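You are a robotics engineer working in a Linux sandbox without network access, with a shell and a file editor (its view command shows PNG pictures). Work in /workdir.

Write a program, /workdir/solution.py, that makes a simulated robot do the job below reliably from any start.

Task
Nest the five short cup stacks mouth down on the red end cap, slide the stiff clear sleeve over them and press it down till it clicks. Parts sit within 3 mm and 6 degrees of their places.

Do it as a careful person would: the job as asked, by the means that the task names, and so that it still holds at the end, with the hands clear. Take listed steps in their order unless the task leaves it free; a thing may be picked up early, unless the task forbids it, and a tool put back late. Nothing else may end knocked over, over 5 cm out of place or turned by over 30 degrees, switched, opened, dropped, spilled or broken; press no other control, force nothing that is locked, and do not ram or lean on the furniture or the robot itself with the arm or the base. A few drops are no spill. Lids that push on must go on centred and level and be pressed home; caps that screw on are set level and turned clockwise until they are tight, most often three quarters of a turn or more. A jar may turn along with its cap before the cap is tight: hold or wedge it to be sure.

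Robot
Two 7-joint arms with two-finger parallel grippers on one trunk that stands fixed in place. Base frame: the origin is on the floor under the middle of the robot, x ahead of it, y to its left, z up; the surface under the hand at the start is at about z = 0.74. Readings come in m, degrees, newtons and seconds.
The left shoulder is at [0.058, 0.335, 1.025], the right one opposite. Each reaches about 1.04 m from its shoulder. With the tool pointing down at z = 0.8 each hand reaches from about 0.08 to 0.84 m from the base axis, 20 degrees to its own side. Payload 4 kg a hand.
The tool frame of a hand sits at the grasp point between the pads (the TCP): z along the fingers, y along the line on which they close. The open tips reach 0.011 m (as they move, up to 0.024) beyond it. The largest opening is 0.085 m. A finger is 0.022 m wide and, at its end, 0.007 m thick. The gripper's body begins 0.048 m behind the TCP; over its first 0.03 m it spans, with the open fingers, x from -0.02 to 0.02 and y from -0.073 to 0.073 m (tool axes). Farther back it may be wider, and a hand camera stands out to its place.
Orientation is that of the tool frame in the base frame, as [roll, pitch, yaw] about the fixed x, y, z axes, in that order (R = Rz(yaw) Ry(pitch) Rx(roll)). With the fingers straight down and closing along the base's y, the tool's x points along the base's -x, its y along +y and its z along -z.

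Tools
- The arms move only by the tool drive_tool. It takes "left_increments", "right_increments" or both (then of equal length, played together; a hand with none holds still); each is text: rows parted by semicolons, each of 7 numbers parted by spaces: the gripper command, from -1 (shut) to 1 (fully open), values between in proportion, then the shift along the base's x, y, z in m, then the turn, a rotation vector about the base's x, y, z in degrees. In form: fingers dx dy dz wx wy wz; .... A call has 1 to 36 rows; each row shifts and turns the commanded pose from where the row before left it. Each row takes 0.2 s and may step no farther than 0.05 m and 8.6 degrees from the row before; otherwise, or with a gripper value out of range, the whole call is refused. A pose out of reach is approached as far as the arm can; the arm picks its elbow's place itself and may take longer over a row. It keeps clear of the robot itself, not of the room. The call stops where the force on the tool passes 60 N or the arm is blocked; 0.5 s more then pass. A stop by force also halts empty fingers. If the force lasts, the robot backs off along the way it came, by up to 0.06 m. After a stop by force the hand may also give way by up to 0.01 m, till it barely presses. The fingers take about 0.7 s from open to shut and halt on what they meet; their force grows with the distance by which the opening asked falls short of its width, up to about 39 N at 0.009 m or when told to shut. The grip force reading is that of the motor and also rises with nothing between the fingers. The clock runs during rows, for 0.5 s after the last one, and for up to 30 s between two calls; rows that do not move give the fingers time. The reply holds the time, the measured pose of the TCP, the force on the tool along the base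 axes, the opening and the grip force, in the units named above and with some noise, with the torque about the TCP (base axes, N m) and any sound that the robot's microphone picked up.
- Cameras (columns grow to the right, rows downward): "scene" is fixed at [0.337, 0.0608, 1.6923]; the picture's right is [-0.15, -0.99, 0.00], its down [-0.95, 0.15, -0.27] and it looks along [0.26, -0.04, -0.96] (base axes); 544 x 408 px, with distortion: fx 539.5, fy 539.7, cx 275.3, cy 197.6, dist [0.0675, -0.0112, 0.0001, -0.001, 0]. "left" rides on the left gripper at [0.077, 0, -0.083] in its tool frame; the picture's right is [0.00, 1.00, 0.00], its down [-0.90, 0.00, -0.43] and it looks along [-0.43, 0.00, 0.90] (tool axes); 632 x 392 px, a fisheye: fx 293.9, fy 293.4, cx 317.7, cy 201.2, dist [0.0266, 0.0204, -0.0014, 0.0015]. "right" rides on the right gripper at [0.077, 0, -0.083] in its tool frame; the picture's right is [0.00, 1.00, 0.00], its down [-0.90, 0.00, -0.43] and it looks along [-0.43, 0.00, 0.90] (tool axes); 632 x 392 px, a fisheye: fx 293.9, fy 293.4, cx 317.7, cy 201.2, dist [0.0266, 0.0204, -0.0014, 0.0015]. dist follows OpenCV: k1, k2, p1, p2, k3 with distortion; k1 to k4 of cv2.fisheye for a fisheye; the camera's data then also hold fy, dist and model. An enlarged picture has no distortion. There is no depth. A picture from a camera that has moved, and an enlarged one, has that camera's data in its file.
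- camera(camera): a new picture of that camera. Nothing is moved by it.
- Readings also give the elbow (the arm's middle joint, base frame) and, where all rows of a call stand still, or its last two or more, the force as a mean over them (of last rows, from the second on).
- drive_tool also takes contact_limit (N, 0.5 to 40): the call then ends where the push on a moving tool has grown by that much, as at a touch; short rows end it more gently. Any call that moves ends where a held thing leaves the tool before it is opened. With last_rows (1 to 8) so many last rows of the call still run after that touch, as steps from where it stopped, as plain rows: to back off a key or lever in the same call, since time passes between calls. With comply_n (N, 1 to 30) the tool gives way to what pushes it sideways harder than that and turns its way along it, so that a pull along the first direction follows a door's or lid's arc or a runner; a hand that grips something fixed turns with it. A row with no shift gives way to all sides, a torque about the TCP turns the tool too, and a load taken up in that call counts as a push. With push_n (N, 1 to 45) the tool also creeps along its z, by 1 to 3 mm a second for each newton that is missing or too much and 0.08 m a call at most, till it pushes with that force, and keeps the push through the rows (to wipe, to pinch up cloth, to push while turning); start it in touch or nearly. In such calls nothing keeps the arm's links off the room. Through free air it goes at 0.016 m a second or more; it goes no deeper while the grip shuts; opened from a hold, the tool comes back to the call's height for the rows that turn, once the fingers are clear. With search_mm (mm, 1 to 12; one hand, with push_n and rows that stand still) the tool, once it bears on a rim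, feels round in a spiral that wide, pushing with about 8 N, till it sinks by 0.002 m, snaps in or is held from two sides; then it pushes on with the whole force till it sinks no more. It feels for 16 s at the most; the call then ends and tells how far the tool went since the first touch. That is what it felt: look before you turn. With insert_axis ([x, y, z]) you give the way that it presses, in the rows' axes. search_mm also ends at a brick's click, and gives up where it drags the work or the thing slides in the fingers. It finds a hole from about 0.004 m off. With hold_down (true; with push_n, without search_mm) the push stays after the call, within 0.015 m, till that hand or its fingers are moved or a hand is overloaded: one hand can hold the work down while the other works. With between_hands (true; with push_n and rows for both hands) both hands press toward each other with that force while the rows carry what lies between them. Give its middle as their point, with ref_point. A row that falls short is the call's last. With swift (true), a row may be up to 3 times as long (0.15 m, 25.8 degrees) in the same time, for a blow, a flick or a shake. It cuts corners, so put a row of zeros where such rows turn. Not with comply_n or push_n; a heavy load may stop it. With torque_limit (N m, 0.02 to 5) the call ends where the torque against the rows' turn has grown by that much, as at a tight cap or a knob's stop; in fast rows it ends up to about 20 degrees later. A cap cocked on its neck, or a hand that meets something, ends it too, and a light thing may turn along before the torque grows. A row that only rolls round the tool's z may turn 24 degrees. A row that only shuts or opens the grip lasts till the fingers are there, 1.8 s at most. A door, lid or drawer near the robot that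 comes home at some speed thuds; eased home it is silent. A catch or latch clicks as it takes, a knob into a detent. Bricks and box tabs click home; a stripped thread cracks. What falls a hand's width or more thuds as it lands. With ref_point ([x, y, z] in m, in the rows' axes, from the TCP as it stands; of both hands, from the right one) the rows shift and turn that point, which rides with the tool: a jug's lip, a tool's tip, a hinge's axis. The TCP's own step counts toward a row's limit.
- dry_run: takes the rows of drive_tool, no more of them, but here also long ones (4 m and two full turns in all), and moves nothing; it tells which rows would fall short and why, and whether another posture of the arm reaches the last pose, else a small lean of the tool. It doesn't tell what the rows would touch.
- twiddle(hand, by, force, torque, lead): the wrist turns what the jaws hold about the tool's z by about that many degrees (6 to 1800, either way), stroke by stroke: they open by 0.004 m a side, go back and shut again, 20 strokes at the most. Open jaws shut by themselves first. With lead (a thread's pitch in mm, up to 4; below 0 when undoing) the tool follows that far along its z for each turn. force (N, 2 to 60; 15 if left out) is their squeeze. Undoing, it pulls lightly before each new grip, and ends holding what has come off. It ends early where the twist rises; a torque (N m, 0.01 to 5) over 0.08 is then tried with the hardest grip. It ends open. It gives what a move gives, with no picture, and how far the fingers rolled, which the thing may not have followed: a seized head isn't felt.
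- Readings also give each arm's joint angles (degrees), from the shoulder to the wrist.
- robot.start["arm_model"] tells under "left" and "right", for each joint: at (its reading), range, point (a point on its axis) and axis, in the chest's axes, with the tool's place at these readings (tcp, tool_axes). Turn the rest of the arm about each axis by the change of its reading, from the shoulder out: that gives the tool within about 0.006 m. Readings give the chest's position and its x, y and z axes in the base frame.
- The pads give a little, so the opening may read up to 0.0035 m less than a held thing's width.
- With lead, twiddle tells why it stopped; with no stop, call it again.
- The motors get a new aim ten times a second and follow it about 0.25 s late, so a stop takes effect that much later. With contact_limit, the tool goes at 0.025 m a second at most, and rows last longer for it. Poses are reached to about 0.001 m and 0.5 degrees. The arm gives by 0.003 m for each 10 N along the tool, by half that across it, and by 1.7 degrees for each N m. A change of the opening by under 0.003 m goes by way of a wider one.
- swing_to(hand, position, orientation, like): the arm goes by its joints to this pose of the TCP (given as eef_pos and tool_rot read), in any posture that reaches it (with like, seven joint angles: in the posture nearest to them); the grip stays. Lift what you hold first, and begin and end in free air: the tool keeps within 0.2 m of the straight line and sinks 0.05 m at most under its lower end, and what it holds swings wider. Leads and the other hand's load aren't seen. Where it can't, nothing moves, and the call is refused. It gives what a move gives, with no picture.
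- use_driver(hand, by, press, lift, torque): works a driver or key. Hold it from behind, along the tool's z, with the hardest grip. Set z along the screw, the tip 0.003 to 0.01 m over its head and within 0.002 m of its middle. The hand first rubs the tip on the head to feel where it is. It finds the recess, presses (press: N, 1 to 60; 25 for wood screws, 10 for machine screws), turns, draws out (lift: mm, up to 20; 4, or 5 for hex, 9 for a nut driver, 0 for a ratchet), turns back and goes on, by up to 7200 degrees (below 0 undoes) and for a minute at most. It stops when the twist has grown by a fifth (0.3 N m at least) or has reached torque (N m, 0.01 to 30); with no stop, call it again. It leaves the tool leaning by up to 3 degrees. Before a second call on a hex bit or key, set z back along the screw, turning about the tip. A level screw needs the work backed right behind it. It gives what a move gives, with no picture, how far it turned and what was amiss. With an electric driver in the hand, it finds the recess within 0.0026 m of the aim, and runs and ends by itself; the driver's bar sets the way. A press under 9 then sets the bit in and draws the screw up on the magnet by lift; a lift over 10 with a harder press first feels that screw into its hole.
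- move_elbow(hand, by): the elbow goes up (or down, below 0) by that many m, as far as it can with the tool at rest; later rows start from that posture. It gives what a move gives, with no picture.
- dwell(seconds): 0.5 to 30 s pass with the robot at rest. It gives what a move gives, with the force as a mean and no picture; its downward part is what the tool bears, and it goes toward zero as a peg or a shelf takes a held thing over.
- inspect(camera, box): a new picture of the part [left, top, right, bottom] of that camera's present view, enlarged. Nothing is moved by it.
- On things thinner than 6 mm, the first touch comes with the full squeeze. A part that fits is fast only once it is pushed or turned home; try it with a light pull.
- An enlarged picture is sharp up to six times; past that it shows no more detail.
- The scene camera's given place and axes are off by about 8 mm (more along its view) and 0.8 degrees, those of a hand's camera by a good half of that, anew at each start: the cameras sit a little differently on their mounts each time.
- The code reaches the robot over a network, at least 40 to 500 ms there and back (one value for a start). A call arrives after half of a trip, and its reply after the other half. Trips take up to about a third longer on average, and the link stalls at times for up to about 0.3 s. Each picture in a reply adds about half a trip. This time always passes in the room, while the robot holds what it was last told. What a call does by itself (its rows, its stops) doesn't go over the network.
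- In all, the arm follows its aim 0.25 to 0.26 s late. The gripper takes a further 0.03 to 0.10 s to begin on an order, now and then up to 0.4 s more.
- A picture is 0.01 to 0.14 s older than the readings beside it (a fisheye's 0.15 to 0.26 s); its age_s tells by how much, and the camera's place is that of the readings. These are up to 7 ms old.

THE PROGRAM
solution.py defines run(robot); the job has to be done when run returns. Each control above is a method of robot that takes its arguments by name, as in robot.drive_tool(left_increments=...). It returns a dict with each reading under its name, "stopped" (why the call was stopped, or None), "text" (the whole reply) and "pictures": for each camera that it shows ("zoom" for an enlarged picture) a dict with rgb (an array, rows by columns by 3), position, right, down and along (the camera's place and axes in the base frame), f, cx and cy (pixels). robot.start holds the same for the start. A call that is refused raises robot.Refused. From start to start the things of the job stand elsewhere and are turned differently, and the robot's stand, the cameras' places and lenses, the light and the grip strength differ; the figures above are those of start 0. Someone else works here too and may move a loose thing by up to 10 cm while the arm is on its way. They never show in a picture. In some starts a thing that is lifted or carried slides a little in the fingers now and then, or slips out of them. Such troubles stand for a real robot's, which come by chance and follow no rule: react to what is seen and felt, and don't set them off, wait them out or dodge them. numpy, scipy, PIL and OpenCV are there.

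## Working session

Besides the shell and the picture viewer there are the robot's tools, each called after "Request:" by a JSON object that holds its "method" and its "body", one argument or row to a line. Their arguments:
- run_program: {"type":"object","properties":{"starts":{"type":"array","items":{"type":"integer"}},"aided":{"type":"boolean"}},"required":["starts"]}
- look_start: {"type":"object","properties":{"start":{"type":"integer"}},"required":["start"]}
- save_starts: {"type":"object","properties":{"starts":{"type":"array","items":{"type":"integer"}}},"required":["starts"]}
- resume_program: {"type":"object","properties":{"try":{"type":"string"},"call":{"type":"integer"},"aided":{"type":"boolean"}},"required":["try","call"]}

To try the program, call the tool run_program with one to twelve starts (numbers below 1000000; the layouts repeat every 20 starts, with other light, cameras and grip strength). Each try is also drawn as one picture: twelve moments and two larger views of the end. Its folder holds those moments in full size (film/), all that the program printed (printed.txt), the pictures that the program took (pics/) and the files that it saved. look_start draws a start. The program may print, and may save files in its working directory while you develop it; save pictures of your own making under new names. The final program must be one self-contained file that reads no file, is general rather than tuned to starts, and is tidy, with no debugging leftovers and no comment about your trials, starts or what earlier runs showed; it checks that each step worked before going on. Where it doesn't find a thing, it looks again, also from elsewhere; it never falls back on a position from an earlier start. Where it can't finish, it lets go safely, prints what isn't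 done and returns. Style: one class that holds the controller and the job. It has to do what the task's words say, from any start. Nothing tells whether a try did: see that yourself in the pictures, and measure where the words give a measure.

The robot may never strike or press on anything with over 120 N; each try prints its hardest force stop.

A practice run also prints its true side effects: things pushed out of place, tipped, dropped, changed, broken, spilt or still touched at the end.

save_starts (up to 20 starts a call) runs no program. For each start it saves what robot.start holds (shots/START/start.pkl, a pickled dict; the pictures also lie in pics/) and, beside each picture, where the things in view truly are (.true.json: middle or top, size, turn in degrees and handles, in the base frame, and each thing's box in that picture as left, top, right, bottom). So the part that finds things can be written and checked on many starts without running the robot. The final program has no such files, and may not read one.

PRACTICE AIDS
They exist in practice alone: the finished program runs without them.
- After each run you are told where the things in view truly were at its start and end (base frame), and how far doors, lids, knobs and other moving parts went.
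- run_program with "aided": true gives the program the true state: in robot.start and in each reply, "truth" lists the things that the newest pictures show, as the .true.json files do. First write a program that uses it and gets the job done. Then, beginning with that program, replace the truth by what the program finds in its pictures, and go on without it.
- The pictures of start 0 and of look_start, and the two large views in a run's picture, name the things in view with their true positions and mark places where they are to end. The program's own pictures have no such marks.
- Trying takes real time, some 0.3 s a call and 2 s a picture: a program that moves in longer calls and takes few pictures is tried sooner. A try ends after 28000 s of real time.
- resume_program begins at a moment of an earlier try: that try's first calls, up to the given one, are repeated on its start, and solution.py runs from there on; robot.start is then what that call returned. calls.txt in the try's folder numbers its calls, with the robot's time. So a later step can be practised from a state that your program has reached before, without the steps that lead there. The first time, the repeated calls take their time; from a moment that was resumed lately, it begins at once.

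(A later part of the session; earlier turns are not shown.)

```bash
cd /workdir; ls; ls dev; wc -l dev/prog.py; sed -n 1,420p dev/prog.py
```

```text
dev
pics
runs
shots
solution.py
start0
a.png
b.png
base.py
build.sh
calls.py
exp_drop.py
exp_lay.py
geo.py
geo2.py
geo3.py
harness.py
m0.png
m12.png
m18.png
m6.png
mont.py
p1_head.py
prog.py
prog_v1.py
replay.py
rings.py
summ.py
surv.py
t1.py
t10.py
t2.py
t3.py
t4.py
t5.py
t6.py
t7.py
t8.py
t9.py
1212 dev/prog.py
"""Nest five cup stacks on the red end cap, then click the clear sleeve down over them.

Both hand cameras are calibrated on the cap and survey the table. Every part is measured again just
before it is gripped and while it is held. A step that does not go as expected raises RuntimeError:
the hand then backs off, the table is surveyed anew and the job goes on from what is really there.
Lengths are in metres, angles in degrees and forces in newtons.
"""
from collections import namedtuple
from functools import lru_cache
from itertools import product

import cv2
import numpy as np
from scipy.ndimage import distance_transform_edt, label, map_coordinates
from scipy.optimize import least_squares
from scipy.spatial.transform import Rotation

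Pose = namedtuple("Pose", "at turn")
# A picture with its camera. The rows of axes are right, down and along; dist is None if enlarged.
View = namedtuple("View", "rgb origin axes focal middle dist")
# A wide view with a value from 0 to 1 for each pixel; seen is 0 where the hand hides the table.
Sight = namedtuple("Sight", "view blue pale red light seen")
# A bright circle that lies depth under a part's top and shows best in one colour channel.
Ring = namedtuple("Ring", "depth inner outer channel")
# A round thing: its radius at some depths under its top, and the ring on its top.
Shape = namedtuple("Shape", "name depths radii ring", defaults=(None,))
# The axis of a part points from its mouth to its closed top.
Part = namedtuple("Part", "shape top axis")
# How far under a part's top it is held, the fingers' openings, and their angles to its axis.
Grip = namedtuple("Grip", "depth wide tight leans")
Choice = namedtuple("Choice", "cost pose")
Plan = namedtuple("Plan", "cost hand grip part pick goal place")

STACK = Shape("cup stack", (0, 0.050, 0.067), (0.0187, 0.025, 0.025), Ring(0, 0.0177, 0.0188, 1))
SLEEVE = Shape("sleeve", (0, 0.158), (0.0285, 0.0285), Ring(0, 0.0236, 0.0276, 0))
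CAP = Shape("end cap", (0, 0.025), (0.032, 0.032), Ring(0, 0.0298, 0.0318, 0))
COLLAR = Shape("holder's collar", (0, 0.016), (0.044, 0.044))
FLANGE = Shape("holder's flange and lugs", (0, 0.005), (0.072, 0.072))
SLEEVE_MOUTH = Ring(0.157, 0.0269, 0.0284, 0)
TOP_GRIPS = {STACK: Grip(0.017, 0.064, 0.0385, (30, 22, 38, 46)),
             SLEEVE: Grip(0.023, 0.085, 0.050, (40, 36, 45))}
MOUTH_GRIPS = {STACK: Grip(0.035, 0.070, 0.042, (135, -135, 120, -120)),
               SLEEVE: Grip(0.130, 0.085, 0.050, (135, -135, 120, -120))}
PRESS = Grip(0.0, 0.0, 0.0, ())
RIGHTING_LEANS = (50, -50, 42, -42, 58, -58)
TURNING_LEANS = (90, -90, 70, -70)
LABEL_DEPTHS = (0.018, 0.024, 0.030)
STACKS = 5
PITCH = 0.021           # each nested stack raises the pile by this much
SEAT_DEPTH = 0.013      # the cups and the sleeve stand this far under the cap's rim
ROUGH_TABLE = 0.74      # until it has been measured
CARD_HEIGHT = 0.28      # the instruction cards on the benches are no taller than this
CARD_LEAN = 0.45        # and lean away from the robot by at least this much of their height
OVER_PARTS = 0.21       # an empty hand travels at least this high over the table
OVER_CARDS = 0.32
LEAST_GAP = 0.003
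RING_SEEN = 0.42        # a ring counts as found when this share of its edges shows
ROUNDS = 20             # how often the table is surveyed before the job is given up

SIDES = {"left": 1, "right": -1}
SHOULDER = np.array([0.058, 0.335, 1.025])
ARM_REACH = 0.72        # from the shoulder to the wrist
HAND_LENGTH = 0.3095    # from the wrist to the grasp point
FULL_OPENING = 0.085
REST_POSTURE = [-20, 12, 0, 90, 0, 75, 20]
UP = np.array([0.0, 0.0, 1.0])
MAP_CORNER, MAP_CELL, MAP_SIZE = np.array([0.25, -0.70]), 0.004, (200, 350)

# Where a hand looks at the cap to calibrate its camera: swing, lean, back, aside and height.
CAP_LOOKS = ((0, 30, 0.06, 0.17, 0.32), (45, 30, 0.06, 0.03, 0.23), (0, 50, 0.01, 0.0, 0.23),
             (-45, 30, 0.06, -0.03, 0.23), (0, 12, 0.13, -0.06, 0.23), (0, 35, 0.03, -0.12, 0.3),
             (0, 30, 0.03, 0.0, 0.2), (30, 42, 0.0, 0.08, 0.26), (-30, 20, 0.08, 0.08, 0.26))
# Where a hand surveys the table: ahead of the cap, out to its own side, and its lean.
STATIONS = ((-0.16, 0.27, 25), (-0.04, 0.22, 35), (-0.13, 0.05, 30))


# ---- Geometry ----

def unit(vector):
    return vector / np.maximum(np.linalg.norm(vector, axis=-1, keepdims=True), 1e-9)


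def circle(count):
    """Evenly spaced unit vectors in a plane."""
    angles = np.arange(count) * 2 * np.pi / count
    return np.stack([np.cos(angles), np.sin(angles)], axis=-1)


def compass(count):
    """Evenly spaced level unit vectors."""
    return np.pad(circle(count), ((0, 0), (0, 1)))


def heading(degrees):
    """The level unit vector that points this far to the left of ahead."""
    return np.array([np.cos(np.radians(degrees)), np.sin(np.radians(degrees)), 0.0])


def bearing(vector):
    return np.degrees(np.arctan2(vector[1], vector[0]))


def apart(first, second):
    """The level distance between points."""
    return np.linalg.norm(np.asarray(first)[..., :2] - np.asarray(second)[..., :2], axis=-1)


def at_height(point, height):
    return np.array([point[0], point[1], height])


def across(axis):
    """Two unit vectors square to an axis and to each other, as rows."""
    first = unit(np.cross(axis, [0.48, 0.6, 0.64]))
    return np.stack([first, np.cross(axis, first)], axis=-2)


def attitude(azimuth, lean):
    """Tool axes for fingers that lean from straight down toward azimuth, camera on the far side."""
    ahead, lean = heading(azimuth), np.radians(lean)
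    x, z = np.cos(lean) * ahead + np.sin(lean) * UP, np.sin(lean) * ahead - np.cos(lean) * UP
    return np.stack([x, np.cross(z, x), z], axis=1)


def turn_between(start, end):
    """The rotation vector about the base axes from one attitude to another."""
    return Rotation.from_matrix(end @ start.T).as_rotvec(degrees=True)


def angle_between(start, end):
    return np.linalg.norm(turn_between(start, end))


def turned(turn, degrees):
    return Rotation.from_rotvec(degrees, degrees=True).as_matrix() @ turn


def raised(pose, by):
    return Pose(pose.at + by * UP, pose.turn)


def drawn_back(pose, by):
    return Pose(pose.at - by * pose.turn[:, 2], pose.turn)


def no_lower(pose, height):
    return raised(pose, max(0, height - pose.at[2]))


def between(start, end, share):
    return Pose(start.at + share * (end.at - start.at),
                turned(start.turn, share * turn_between(start.turn, end.turn)))


def step_between(start, end):
    """The shift and the turn from one pose to another."""
    return np.r_[end.at - start.at, turn_between(start.turn, end.turn)]


def sweep(path):
    """Closely spaced poses along the straight legs of a path."""
    poses = []
    for start, end in zip(path, path[1:]):
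        steps = max(np.linalg.norm(end.at - start.at) / 0.015,
                    angle_between(start.turn, end.turn) / 8)
        poses += [between(start, end, share) for share in np.linspace(0, 1, int(steps) + 2)]
    return poses


def shoulder(hand):
    return SHOULDER * [1, SIDES[hand], 1]


def stretch(hand, pose):
    """How far the wrist is from the shoulder, as a share of the arm's reach."""
    return np.linalg.norm(pose.at - HAND_LENGTH * pose.turn[:, 2] - shoulder(hand)) / ARM_REACH


def length(shape):
    return shape.depths[-1]


def mouth(part):
    return part.top - length(part.shape) * part.axis


def middle_of(part):
    return part.top - length(part.shape) / 2 * part.axis


def stands(part):
    return part.axis[2] > 0.9


def resting(shape, feet, axis):
    """A part, or many, with a given axis and resting on the table with its middle over feet."""
    height = max(np.array(shape.depths) * axis[2] + np.array(shape.radii) * np.hypot(*axis[:2]))
    return Part(shape, feet + length(shape) / 2 * at_height(axis, 0) + height * UP, axis)


def lying_axes(shape, count):
    """The axes of a part that lies on its side, in so many directions."""
    return unit(compass(count) - (shape.radii[1] - shape.radii[0]) / shape.depths[1] * UP)


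def in_tool(part, pose):
    return Part(part.shape, (part.top - pose.at) @ pose.turn, part.axis @ pose.turn)


def in_base(load, pose):
    return Part(load.shape, pose.at + pose.turn @ load.top, pose.turn @ load.axis)


def holding(load, turn, goal):
    """The pose, close to a given attitude, that holds a load just like the goal."""
    turn = turned(turn, np.degrees(np.cross(turn @ load.axis, goal.axis)))
    return Pose(goal.top - turn @ load.top, turn)


def surface(shape, tops, axes, depths):
    """Points on the wall of one or many placings of a shape, in circles at the given depths."""
    spokes = circle(16) @ across(axes)
    radii = np.interp(depths, shape.depths, shape.radii)
    return np.concatenate([(tops - depth * axes)[..., None, :] + radius * spokes
                           for depth, radius in zip(depths, radii)], axis=-2)


def hull(part):
    return surface(*part, np.linspace(0, length(part.shape), 8))


def distance_to(part, points):
    """How far points lie outside a part; zero inside."""
    depth = (part.top - points) @ part.axis
    radial = np.linalg.norm(points - part.top + depth[..., None] * part.axis, axis=-1)
    beside = radial - np.interp(depth, part.shape.depths, part.shape.radii)
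    beyond = np.maximum(-depth, depth - length(part.shape))
    return np.hypot(np.maximum(beside, 0), np.maximum(beyond, 0))


def box_points(*spans):
    """Points on the faces of a box, about a centimetre apart."""
    steps = [np.linspace(low, high, int(abs(high - low) / 0.011) + 2) for low, high in spans]
    points = np.stack(np.meshgrid(*steps), axis=-1).reshape(-1, 3)
    return points[np.isclose(points[:, :, None], np.array(spans)).any(axis=(1, 2))]


def tip_length(opening):
    """How far the fingertips reach beyond the grasp point."""
    return np.sqrt(0.057 ** 2 - (opening / 2 - 0.005) ** 2) - 0.033


@lru_cache(maxsize=None)
def finger_boxes(opening):
    """The fingers, their links and the palm, each as points in the tool frame."""
    half, tip = opening / 2, tip_length(opening)
    boxes = [box_points((-0.02, 0.02), (-0.04, 0.04), (-0.1, -0.048))]
    for x, y, z in (((-0.011, 0.011), (half, half + 0.014), (tip - 0.04, tip)),
                    ((-0.018, 0.018), (half - 0.006, half + 0.031), (tip - 0.062, tip - 0.038)),
                    ((-0.02, 0.02), (0.02, max(half + 0.031, 0.064)), (-0.097, tip - 0.06))):
        boxes += [box_points(x, y, z) * [1, side, 1] for side in (1, -1)]
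    return boxes


@lru_cache(maxsize=None)
def hand_points(opening):
    """The whole hand up to the wrist, with its camera and fittings, as points in the tool frame."""
    fittings = [box_points((0.062, 0.096), (-0.014, 0.014), (-0.12, -0.081)),
                box_points((0.03, 0.08), (-0.048, 0.048), (-0.178, -0.128)),
                box_points((-0.055, -0.03), (-0.016, 0.016), (-0.122, -0.079))]
    wrist = [compass(16) * (0.04 if back < 0.16 else 0.05) - back * UP
             for back in np.arange(0.092, 0.37, 0.018)]
    return np.concatenate(finger_boxes(opening) + fittings + wrist)


# ---- Pictures ----

SPOKES = circle(72)
PINCH = SPOKES[:, 1] ** 2   # how much of a squeeze each spoke of a ring loses


def view_of(picture):
    return View(picture["rgb"], np.array(picture["position"]),
                np.array([picture["right"], picture["down"], picture["along"]]),
                np.array([picture["f"], picture.get("fy", picture["f"])]),
                np.array([picture["cx"], picture["cy"]]), picture.get("dist"))


def project(view, points):
    """The pixels at which points of the base frame show."""
    local = (points - view.origin) @ view.axes.T
    if view.dist is None:
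        return view.middle + view.focal * local[..., :2] / local[..., 2:]
    off_axis = np.linalg.norm(local[..., :2], axis=-1, keepdims=True) + 1e-12
    angle = np.arctan2(off_axis, local[..., 2:])
    bent = angle * np.polyval([*view.dist[::-1], 1], np.minimum(angle, 1.4) ** 2)
    return view.middle + view.focal * local[..., :2] * bent / off_axis


def sample(image, pixels):
    """The values of an image between its pixels; zero outside it."""
    return map_coordinates(image, [pixels[..., 1], pixels[..., 0]], order=1)


def ramp(values, low, high):
    return np.clip((values - low) / (high - low), 0, 1)


def log_colours(view, blur):
    return np.log(cv2.GaussianBlur(view.rgb.astype(np.float32), (0, 0), blur) + 6)


def ring_vote(light, view, ring, centre, frame, pinch, reach):
    """The share of a ring that stands out at its best place in one plane, and that place."""
    cell = 0.0004
    margin = 0.0005 + (ring.outer - ring.inner) / 8
    radii = np.array([ring.inner - margin, (ring.inner + ring.outer) / 2, ring.outer + margin])
    shifts = SPOKES[::2, None] * (radii - pinch * PINCH[::2, None])[..., None]
    shifts = np.rint(shifts / cell).astype(int)
    border, span = np.abs(shifts).max(), int(reach / cell)
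    steps = np.arange(-border - span, border + span + 1) * cell
    plane = centre + steps[:, None, None] * frame[0] + steps[None, :, None] * frame[1]
    flat = cv2.remap(light, project(view, plane).astype(np.float32), None, cv2.INTER_LINEAR,
                     borderMode=cv2.BORDER_REPLICATE)
    size, votes = 2 * span + 1, 0
    for spoke in shifts + border:
        inner, middle, outer = (flat[i:i + size, j:j + size] for i, j in spoke)
        votes = votes + ramp(middle - np.maximum(inner, outer), 0.01, 0.1)
    i, j = np.unravel_index(np.argmax(votes), votes.shape)
    return votes[i, j] / len(shifts), plane[i + border, j + border]


def find_edges(light, view, centre, spokes, radii, offsets):
    """Along each spoke, the point where the light falls fastest, and how fast it falls there."""
    points = centre + spokes[:, None] * (radii[:, None] + offsets)[..., None]
    fall = -np.gradient(sample(light, project(view, points)), axis=1)
    fall /= abs(offsets[1] - offsets[0]) * 1000
    return points[np.arange(len(points)), fall.argmax(axis=1)], fall.max(axis=1)


def fit_ring(light, view, ring, centre, frame, pinch, free):
    """Draw a ring onto the edges near it. Gives the share of them that shows, and its middle.

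    The rows of frame are two directions in the ring's plane, and its axis; free tells which of the
    shifts along them, and whether the pinch, may change.
    """
    def misfit(change):
        middle, rays = centre + (change * free)[:3] @ frame, edges - view.origin
        depths = (middle - view.origin) @ frame[2] / (rays @ frame[2])
        radii = np.linalg.norm(view.origin + rays * depths[..., None] - middle, axis=-1)
        wanted = np.array([[ring.inner], [ring.outer]]) - (pinch + change[3] * free[3]) * PINCH
        return ((radii - wanted) * ramp(falls, 0.02, 0.12)).ravel()

    for span in (0.0009, 0.0007, 0.0005):
        offsets = np.linspace(-span, span, 41)
        edges, falls = map(np.array, zip(*(
            find_edges(light, view, centre, SPOKES @ frame[:2], radius - pinch * PINCH, outward)
            for radius, outward in ((ring.inner, -offsets), (ring.outer, offsets)))))
        fit = least_squares(misfit, np.zeros(4), bounds=(-0.01, 0.01), loss="cauchy",
                            f_scale=0.00015, x_scale=0.001, gtol=None, max_nfev=20)
        centre, pinch = centre + (fit.x * free)[:3] @ frame, pinch + fit.x[3] * free[3]
    return np.mean((np.abs(fit.fun) < 0.0003) & (falls.ravel() > 0.08)), centre


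def find_ring(view, ring, centre, axis, reach, rise, squeeze=None):
    """Measure a ring near centre: within reach across its axis and within rise along it.

    With squeeze, the ring may be pinched along that direction. Gives the share of its edges that
    shows, and its middle.
    """
    light = log_colours(view, 1.2)[..., ring.channel].copy()
    frame, pinches = np.array([*across(axis), axis]), [0]
    if squeeze is not None:
        long_way = unit(np.cross(squeeze, axis))
        frame, pinches = np.array([long_way, np.cross(axis, long_way), axis]), [0, 0.0007, 0.0014]
    step = (np.linalg.norm(view.origin - centre) - rise) * 0.0005 / ring.outer
    heights = np.linspace(-rise, rise, int(np.ceil(2 * rise / step)) + 1)
    trials = [(*ring_vote(light, view, ring, centre + height * axis, frame, pinch, reach), pinch)
              for height, pinch in product(heights, pinches)]
    trials.sort(key=lambda trial: -trial[0])
    free = np.array([True, True, rise > 0, squeeze is not None])
    return max((fit_ring(light, view, ring, middle, frame, pinch, free)
                for _, middle, pinch in trials[:3]), key=lambda fit: fit[0])


def unhidden(view, pose, opening):
    """One where a wide picture shows the room, zero on the fingers and in the dark corners."""
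    hidden = (view.rgb.max(axis=2) < 12).astype(np.uint8)
    for box in finger_boxes(opening):
        outline = project(view, pose.at + box @ pose.turn.T).astype(np.int32)
        cv2.fillConvexPoly(hidden, cv2.convexHull(outline), 1)
    return 1 - cv2.dilate(hidden, np.ones((9, 9), np.uint8)).astype(np.float32)


def table_colour(view, seen):
    """The usual colour of the table top in front of the robot, as logarithms."""
    pixels = project(view, box_points((0.5, 0.72), (-0.25, 0.25), (ROUGH_TABLE, ROUGH_TABLE)))
    columns, rows = pixels[sample(seen, pixels) > 0.99].astype(int).T
    colours = log_colours(view, 0.7)[rows, columns]
    blueness = colours[:, 2] - colours[:, 0]
    return np.median(colours[blueness >= np.median(blueness)], axis=0)


def sight_of(view, seen, table):
    """Sort the pixels of a wide view by how their colour differs from the table's."""
    red, green, blue = np.moveaxis(log_colours(view, 0.7) - table.astype(np.float32), -1, 0)
    bluish = ramp(blue - red, -0.22, -0.12)
    bare = bluish * ramp(blue - red, 0.45, 0.3) * ramp(blue - green, -0.2, -0.12)
    return Sight(view, seen * bare * ramp(np.abs(green), 0.9, 0.7),
                 seen * (1 - bluish) * ramp(red, -0.4, -0.1),
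                 seen * ramp(red - green, 0.5, 0.8), red.copy(), seen)


def outline_match(sight, shape, tops, axes, slack):
    """How well placings of a solid shape show pale inside their outline and bare table outside.

    Also gives how much of their inside shows bare table, which no other thing could account for.
    """
    pixels = project(sight.view, surface(shape, tops, axes, shape.depths))
    normals = circle(16)
```

```bash
cd /workdir; sed -n 420,820p dev/prog.py
```

```text
    normals = circle(16)
    corners = np.take_along_axis(pixels, (pixels @ normals.T).argmax(axis=1)[..., None], axis=1)
    outline = np.concatenate([corners, (corners + np.roll(corners, 1, axis=1)) / 2], axis=1)
    normals = np.concatenate([normals, unit(normals + np.roll(normals, 1, axis=0))])
    outline += 0.8 * normals    # blur spreads bright things by about a pixel
    margin = slack * sight.view.focal[0] / np.linalg.norm(tops - sight.view.origin, axis=1)
    offsets = margin[:, None, None] * normals
    core = (corners + corners.mean(axis=1, keepdims=True)) / 2
    within = np.concatenate([outline - offsets, core], axis=1)
    fit = sample(sight.pale, within).mean(axis=1) + sample(sight.blue, outline + offsets).mean(axis=1)
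    seen = sample(sight.seen, outline).mean(axis=1)
    return np.where(seen > 0.7, fit - seen, np.nan), sample(sight.blue, within).mean(axis=1)


def ring_match(sight, ring, tops, axes):
    """How much of a ring stands out from both its sides, for placings of a part."""
    middles = tops - ring.depth * axes
    spokes = circle(24) @ across(axes)
    pixels = project(sight.view, middles[:, None] + spokes * (ring.inner + ring.outer) / 2)
    normals = unit(np.roll(pixels, 1, axis=1) - np.roll(pixels, -1, axis=1))[..., ::-1] * [1, -1]
    scale = sight.view.focal[0] / np.linalg.norm(middles - sight.view.origin, axis=1)
    offsets = (2 + scale * (ring.outer - ring.inner) * 0.7)[:, None, None] * normals
    sides = np.maximum(sample(sight.light, pixels + offsets), sample(sight.light, pixels - offsets))
    contrast = ramp(sample(sight.light, pixels) - sides, 0.02, 0.1 + 60 * (ring.outer - ring.inner))
    return np.where(sample(sight.seen, pixels).mean(axis=1) > 0.8, contrast.mean(axis=1), np.nan)


def agreed(scores):
    """The mean of the better half of the views that see each placing; two views at the least."""
    scores = np.asarray(scores)
    count = np.maximum((np.isfinite(scores).sum(axis=0) + 1) // 2, 2)
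    best_first = -np.sort(-np.nan_to_num(scores), axis=0)
    return (best_first * (np.arange(len(scores))[:, None] < count)).sum(axis=0) / count


def label_match(sight, tops, axes):
    """How well a coloured band shows where lying placings of the sleeve would have their label."""
    middles = np.stack([tops - depth * axes for depth in LABEL_DEPTHS])
    pixels = project(sight.view, middles)
    return np.where(sample(sight.seen, pixels).min(axis=0) > 0.9,
                    1 - sample(sight.pale, pixels).mean(axis=0), np.nan)


def match(sights, shape, tops, axes, slack):
    """How well the sights bear out placings of a part that all stand or all lie, from 0 to 1."""
    if shape is SLEEVE and abs(axes[0, 2]) > 0.5:
        top, rim = (agreed([ring_match(sight, ring, tops, axes) for sight in sights])
                    for ring in (shape.ring, SLEEVE_MOUTH))
        return 0.7 * top + 0.3 * rim
    fits, holes = zip(*(outline_match(sight, shape, tops, axes, slack) for sight in sights))
    if shape is SLEEVE:
        labels = agreed([label_match(sight, tops, axes) for sight in sights])
        return agreed(fits) * (0.5 + 0.5 * labels)
    return agreed(fits) - 3 * np.mean(holes, axis=0)


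def polish(sights, part):
    """Shift, turn and reverse a part until it matches best. Gives the match and the part."""
    shape, half = part.shape, length(part.shape) / 2
    shifts = np.array(list(product(range(-2, 3), range(-2, 3), [0])))
    for step, slack in ((0.004, 0.006), (0.002, 0.004), (0.0008, 0.003)):
        if abs(part.axis[2]) > 0.9:
            axes = [UP, -UP]
        else:
            turns = np.degrees(step / half) * np.arange(-2, 3)
            axes = [turned(part.axis, turn * UP) for turn in (*turns, *turns + 180)]
        middles = middle_of(part) + step * np.tile(shifts, (len(axes), 1))
        axes = np.repeat(axes, len(shifts), axis=0)
        scores = match(sights, shape, middles + half * axes, axes, slack) - 0.05 * (axes[:, 2] < 0.9)
        best = scores.argmax()
        part = Part(shape, middles[best] + half * axes[best], axes[best])
    return scores.max(), part


def best_placings(sights, shape, feet, axes, count):
    """The best few placings, each with its match, among some axes over some points of the table."""
    tops = np.array([resting(shape, feet, axis).top for axis in axes])
    scores = np.array([match(sights, shape, row, np.tile(axis, (len(feet), 1)), 0.007)
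                       for row, axis in zip(tops, axes)])
    for _ in range(count):
        way, place = np.unravel_index(scores.argmax(), scores.shape)
        yield polish(sights, Part(shape, tops[way, place], axes[way]))
        scores[:, apart(feet, feet[place]) < 0.04] = -1


def find_parts(sights, shape, feet, wanted):
    """The likeliest placings, each with its match, of so many parts near some points of the table."""
    found = list(best_placings(sights, shape, feet, [UP], wanted + 3))
    if sum(score > 0.7 for score, _ in found) < wanted:
        feet = feet[(np.rint((feet[:, :2] - MAP_CORNER) / MAP_CELL) % 2 == 0).all(axis=1)]
        pale = agreed([sample(sight.pale, project(sight.view, feet + shape.radii[-1] * UP))
                       for sight in sights])
        feet = feet[pale >= min(0.8, pale.max())]
        found += best_placings(sights, shape, feet, lying_axes(shape, 16), wanted + 3)
    return found


def choose_parts(found, wanted):
    """The best placings that do not overlap, no more of each shape than are wanted."""
    parts = []
    for score, part in sorted(found, key=lambda entry: -entry[0]):
        core = np.linspace(part.top, mouth(part), 7)
        if (score > 0.45 and sum(other.shape is part.shape for other in parts) < wanted[part.shape]
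                and all(distance_to(other, core[1:-1]).min() > 0.008 for other in parts)):
            parts.append(part)
    return parts


# ---- The map of the table ----

def map_points(height):
    """The middle of every cell of the table map, at one height."""
    cells = np.stack(np.indices(MAP_SIZE), axis=-1) * MAP_CELL + MAP_CORNER
    return np.dstack([cells, np.full(MAP_SIZE, height)])


def read_map(values, points):
    cells = (points[..., :2] - MAP_CORNER) / MAP_CELL
    return map_coordinates(values, np.moveaxis(cells, -1, 0), order=1, mode="nearest")


def band_mean(values, inner, outer):
    """For each cell of a map, the mean of the cells between two distances from it."""
    steps = np.arange(-int(outer / MAP_CELL), int(outer / MAP_CELL) + 1) * MAP_CELL
    radii = np.hypot(*np.meshgrid(steps, steps))
    band = ((radii >= inner) & (radii <= outer)).astype(np.float32)
    return cv2.filter2D(values, -1, band / band.sum())


def spot_cap(sight):
    """The likeliest place of the cap: a red disc in a holder of another colour, on the table."""
    cells = map_points(ROUGH_TABLE + length(CAP))
    red, blue = (sample(image, project(sight.view, cells)) for image in (sight.red, sight.blue))
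    scores = (band_mean(red, 0, 0.028) - band_mean(red, 0.037, 0.048)) * band_mean(blue, 0.055, 0.07)
    return cells.reshape(-1, 3)[scores.argmax()]


def bare_table(sights, cells):
    """The cells that some sight shows as part of the empty table top."""
    blue = np.max([sample(sight.blue, project(sight.view, cells)) for sight in sights], axis=0)
    patches, _ = label(band_mean(blue, 0, 0.006) > 0.6)
    return patches == 1 + np.bincount(patches.ravel(), minlength=2)[1:].argmax()


def free_room(bare, cells, parts):
    """How far each cell is from the cards and the other benches, and where the table begins."""
    front = (bare.sum(axis=1) * MAP_CELL > 0.2).argmax()
    unknown = ~bare & (np.maximum.accumulate(bare, axis=0) | ~bare.any(axis=0))
    unknown[:front] = False
    for part in parts:
        unknown &= distance_to(part, cells + 0.01 * UP) > 0.008
    patches, _ = label(unknown)
    large = np.bincount(patches.ravel()) * MAP_CELL ** 2 > 0.01
    blocked = np.maximum.accumulate(unknown & large[patches], axis=0)
    return distance_transform_edt(~blocked) * MAP_CELL, cells[front, 0, 0]


class CupSleever:
    """Drives one hand at a time, with the other parked, and knows how far the job has come."""

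    def __init__(self, robot):
        self.robot = robot
        self.readings = robot.start
        self.hand = None
        self.opening = FULL_OPENING
        self.first_views = {hand: (view_of(robot.start["pictures"][hand]), self.pose_of(hand))
                            for hand in SIDES}
        self.mount_errors = {hand: np.zeros(6) for hand in SIDES}
        self.table_colours = {}
        self.table = ROUGH_TABLE
        self.room = self.front = None
        self.cap = None         # the middle of its rim
        self.pile = None        # the middle of the top of whatever is on the cap
        self.parts = []         # the loose ones on the table
        self.grip = None
        self.load = None        # the held part, in the tool frame
        self.haven = None       # a pose at which the load can be put down
        self.nested = 0
        self.sleeved = False
        self.clicked = False

    # ---- The job ----

    def run(self):
        for _ in range(ROUNDS):
            try:
                if self.work():
                    print("Done: five stacks are nested on the cap and the sleeve has clicked home.")
                    return
            except (RuntimeError, self.robot.Refused) as setback:
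                print(f"Setback: {setback}.")
                self.back_off()
        self.give_up()

    def work(self):
        """Take stock of the table and do what can be done. Tells whether the job is finished."""
        if self.cap is None:
            for self.hand in SIDES:
                self.park()
            self.calibrate(self.find_cap())
        else:
            self.inspect_pile()
        if not self.sleeved:
            self.survey()
        while not self.sleeved:
            plan = self.plan_next_part()
            if plan is None:
                self.rearrange()
                return False
            if plan.part.shape is STACK:
                self.nest(plan)
            else:
                self.slide_sleeve_on(plan)
        self.press_sleeve()
        self.park()
        return True

    def nest(self, plan):
        self.pick(plan)
        self.bring_over_pile(plan)
        # Paper cups bind a little before they are home, and slide on when the squeeze ends.
        slack = 0.026 if self.nested else 0.009
        if not self.feel_way_down(plan.goal.top[2], slack, force=3, stride=0.002):
            raise RuntimeError("the stack would not go onto the pile")
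        self.release()
        self.nested += 1
        self.inspect_pile(plan.place.turn)

    def slide_sleeve_on(self, plan):
        self.use(plan.hand)
        self.inspect_pile(plan.place.turn)
        if self.nested < STACKS:
            raise RuntimeError("the pile is not complete")
        self.pick(plan)
        self.bring_over_pile(plan)
        if not self.feel_way_down(plan.goal.top[2], 0.007, force=5, stride=0.0013):
            raise RuntimeError("the sleeve would not go over the cups")
        self.sleeved = True
        for force in (12, 25):
            if not self.clicked:
                self.shift(raised(self.pose, -0.005), pace=0.001, contact_limit=force)
        self.release()
        self.inspect_pile(plan.place.turn)

    def press_sleeve(self):
        """If the sleeve has not clicked yet, press on its top until it does."""
        for force in (20, 35):
            if not self.clicked:
                self.press_pile(force)
        if not self.clicked:
            raise RuntimeError("the sleeve has not clicked")

    def rearrange(self):
        """Set a fallen part right, or else move a part near the cap out of the hand's way."""
        self.park()
        for part in sorted(self.parts, key=lambda part: (stands(part), apart(part.top, self.cap))):
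            plan = self.plan_rearranging(part)
            if plan:
                self.pick(plan)
                self.put_down(holding(self.load, plan.place.turn, plan.goal))
                return
        raise RuntimeError("no part is within reach")

    def back_off(self):
        """Put down what the hand holds, and take the hand clear."""
        for step in (self.put_down, self.release, self.park):
            try:
                step()
            except (RuntimeError, self.robot.Refused) as trouble:
                print(f"While backing off: {trouble}.")

    def give_up(self):
        self.back_off()
        sleeve = "has clicked" if self.clicked else "has not clicked" if self.sleeved else "is not on"
        print(f"Not done: {self.nested} of {STACKS} stacks are nested and the sleeve {sleeve}.")

    # ---- Handling ----

    def pick(self, plan):
        """Grip a part and lift it off the table."""
        part, self.grip = plan.part, plan.grip
        self.use(plan.hand)
        self.opening = plan.grip.wide
        if stands(part):
            part = self.straddle(part, plan.pick.turn)
        else:
            self.travel(drawn_back(plan.pick, 0.06), self.table + OVER_PARTS)
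            self.settle(drawn_back(plan.pick, 0.04))
            self.move(plan.pick, pace=0.003, contact_limit=3)
        if not (self.squeeze() or self.squeeze()):
            raise RuntimeError(f"the fingers did not get hold of the {part.shape.name}")
        self.load = in_tool(self.measure(part, held=True) if stands(part) else part, self.pose)
        self.haven = self.pose
        self.parts = [other for other in self.parts if other is not plan.part]
        self.move(raised(self.pose, 0.012), pace=0.006)

    def squeeze(self):
        """Close the fingers. Tells whether they bear on something of the right width."""
        self.set_opening(self.grip.tight)
        width = self.readings[self.hand + "_grip_width"]
        return self.readings[self.hand + "_grasp_force"] > 2 and width < self.grip.tight + 0.012

    def straddle(self, part, turn):
        """Bring the open fingers down round a standing part. Gives the part as last measured."""
        self.travel(Pose(part.top + 0.045 * UP, turn), self.table + OVER_PARTS)
        self.check_parts()
        part = self.measure(part)
        self.move(Pose(part.top + 0.03 * UP, turn))
        self.move(Pose(part.top - self.grip.depth * UP, turn), pace=0.004, contact_limit=3)
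        part = self.measure(part)
        self.settle(Pose(part.top - self.grip.depth * UP, turn))
        return part

    def bring_over_pile(self, plan):
        """Carry the load low to the cap and over the pile, and see how it sits in the fingers."""
        shape, start, turn = self.load.shape, self.pose, plan.place.turn
        stops = [holding(self.load, turn, place)
                 for place in self.free_places(shape, [UP], [0.112], 0.01)]
        stops = [pose for pose in stops if self.clearance([pose], plan.grip.wide) > 0.008]
        nearest = min(stops, key=lambda pose: apart(pose.at, start.at), default=None)
        if nearest and apart(start.at, self.cap) > 0.14:
            self.travel(raised(nearest, 0.012))
            self.haven = nearest
        over = holding(self.load, turn, Part(shape, self.pile + (length(shape) + 0.015) * UP, UP))
        self.travel(over, over.at[2])
        self.measure_load()

    def feel_way_down(self, home, slack, force, stride):
        """Lower the load along the pile until its top is within slack of its home height.

        Where its mouth catches on a rim, it is lifted a little and tried slightly to one side.
        """
        turn = self.pose.turn
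        for offset in (np.zeros(3), *stride * compass(6), *2 * stride * compass(6)):
            self.lower(turn, offset, home - 0.003, force)
            if in_base(self.load, self.pose).top[2] < home + slack:
                return True
            self.move(raised(self.pose, 0.006), pace=0.003)
            self.measure_load()
        return False

    def lower(self, turn, offset, floor, force):
        """Steer the load's mouth down the pile's axis until it touches or its top is at floor."""
        shape, top, _ = in_base(self.load, self.pose)
        for level in np.linspace(top[2], floor, int(abs(top[2] - floor) / 0.012) + 2):
            goal = Part(shape, at_height(self.on_axis(level - length(shape)) + offset, level), UP)
            aim = between(self.pose, holding(self.load, turn, goal), 0.85)
            if self.shift(aim, pace=0.002, contact_limit=force):
                return

    def put_down(self, pose=None):
        """Set the load, if there is one, on the table with the hand at a pose or at its haven."""
        if self.load is None or self.sleeved:
            return
        pose, held = pose or self.haven, in_base(self.load, self.pose)
        if stands(held) and apart(held.top, self.cap) < 0.05:
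            self.move(raised(self.pose, max(0, self.pile[2] + 0.015 - mouth(held)[2])), pace=0.008)
        swinging_room = 0 if stands(held) else self.table + length(held.shape) + 0.02
        self.travel(raised(pose, 0.015), swinging_room)
        self.shift(raised(pose, -0.01), pace=0.002, contact_limit=3)
        self.parts.append(in_base(self.load, self.pose))
        self.release()

    def release(self):
        """Open the fingers as far as their job needs and lift them over everything near."""
        if self.grip:
            self.set_opening(self.grip.wide)
        self.load = self.grip = None
        self.move(raised(self.pose, 0.02), pace=0.01)
        self.shift(no_lower(raised(self.pose, 0.03), self.table + OVER_PARTS), pace=0.04)

    def press_pile(self, force):
        """Press straight down on the top of the pile with the shut fingertips."""
        turn = self.best_pose(self.hand, Part(STACK, self.pile, UP), PRESS, 25, 0.1).pose.turn
        tips = tip_length(0.0) * turn[:, 2] - 0.011 * turn[:, 0]
        self.opening = 0.0
        self.travel(Pose(self.pile + 0.03 * UP - tips, turn), self.table + OVER_PARTS)
        self.settle(Pose(self.pile + 0.006 * UP - tips, turn))
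        self.shift(raised(self.pose, -0.04), pace=0.0015, contact_limit=force)
        self.release()

    # ---- Planning ----

    def seat(self, below):
        """Where the top of a stack belongs when so many stacks are under it."""
        return self.cap + (length(STACK) - SEAT_DEPTH + below * PITCH) * UP

    def on_axis(self, height):
        """The middle of the pile, which may lean a little, at some height."""
        share = ramp(height, self.cap[2], max(self.pile[2], self.cap[2] + 0.01))
        return at_height(self.cap + share * (self.pile - self.cap), height)

    def fixtures(self):
        return [resting(shape, at_height(self.cap, self.table), UP) for shape in (CAP, COLLAR, FLANGE)]

    def clearance(self, poses, opening, gripped=None):
        """The least distance of the hand and its load from everything else, over some poses.

        The part or the pile whose top is at gripped is left out.
        """
        points = hand_points(opening)
```

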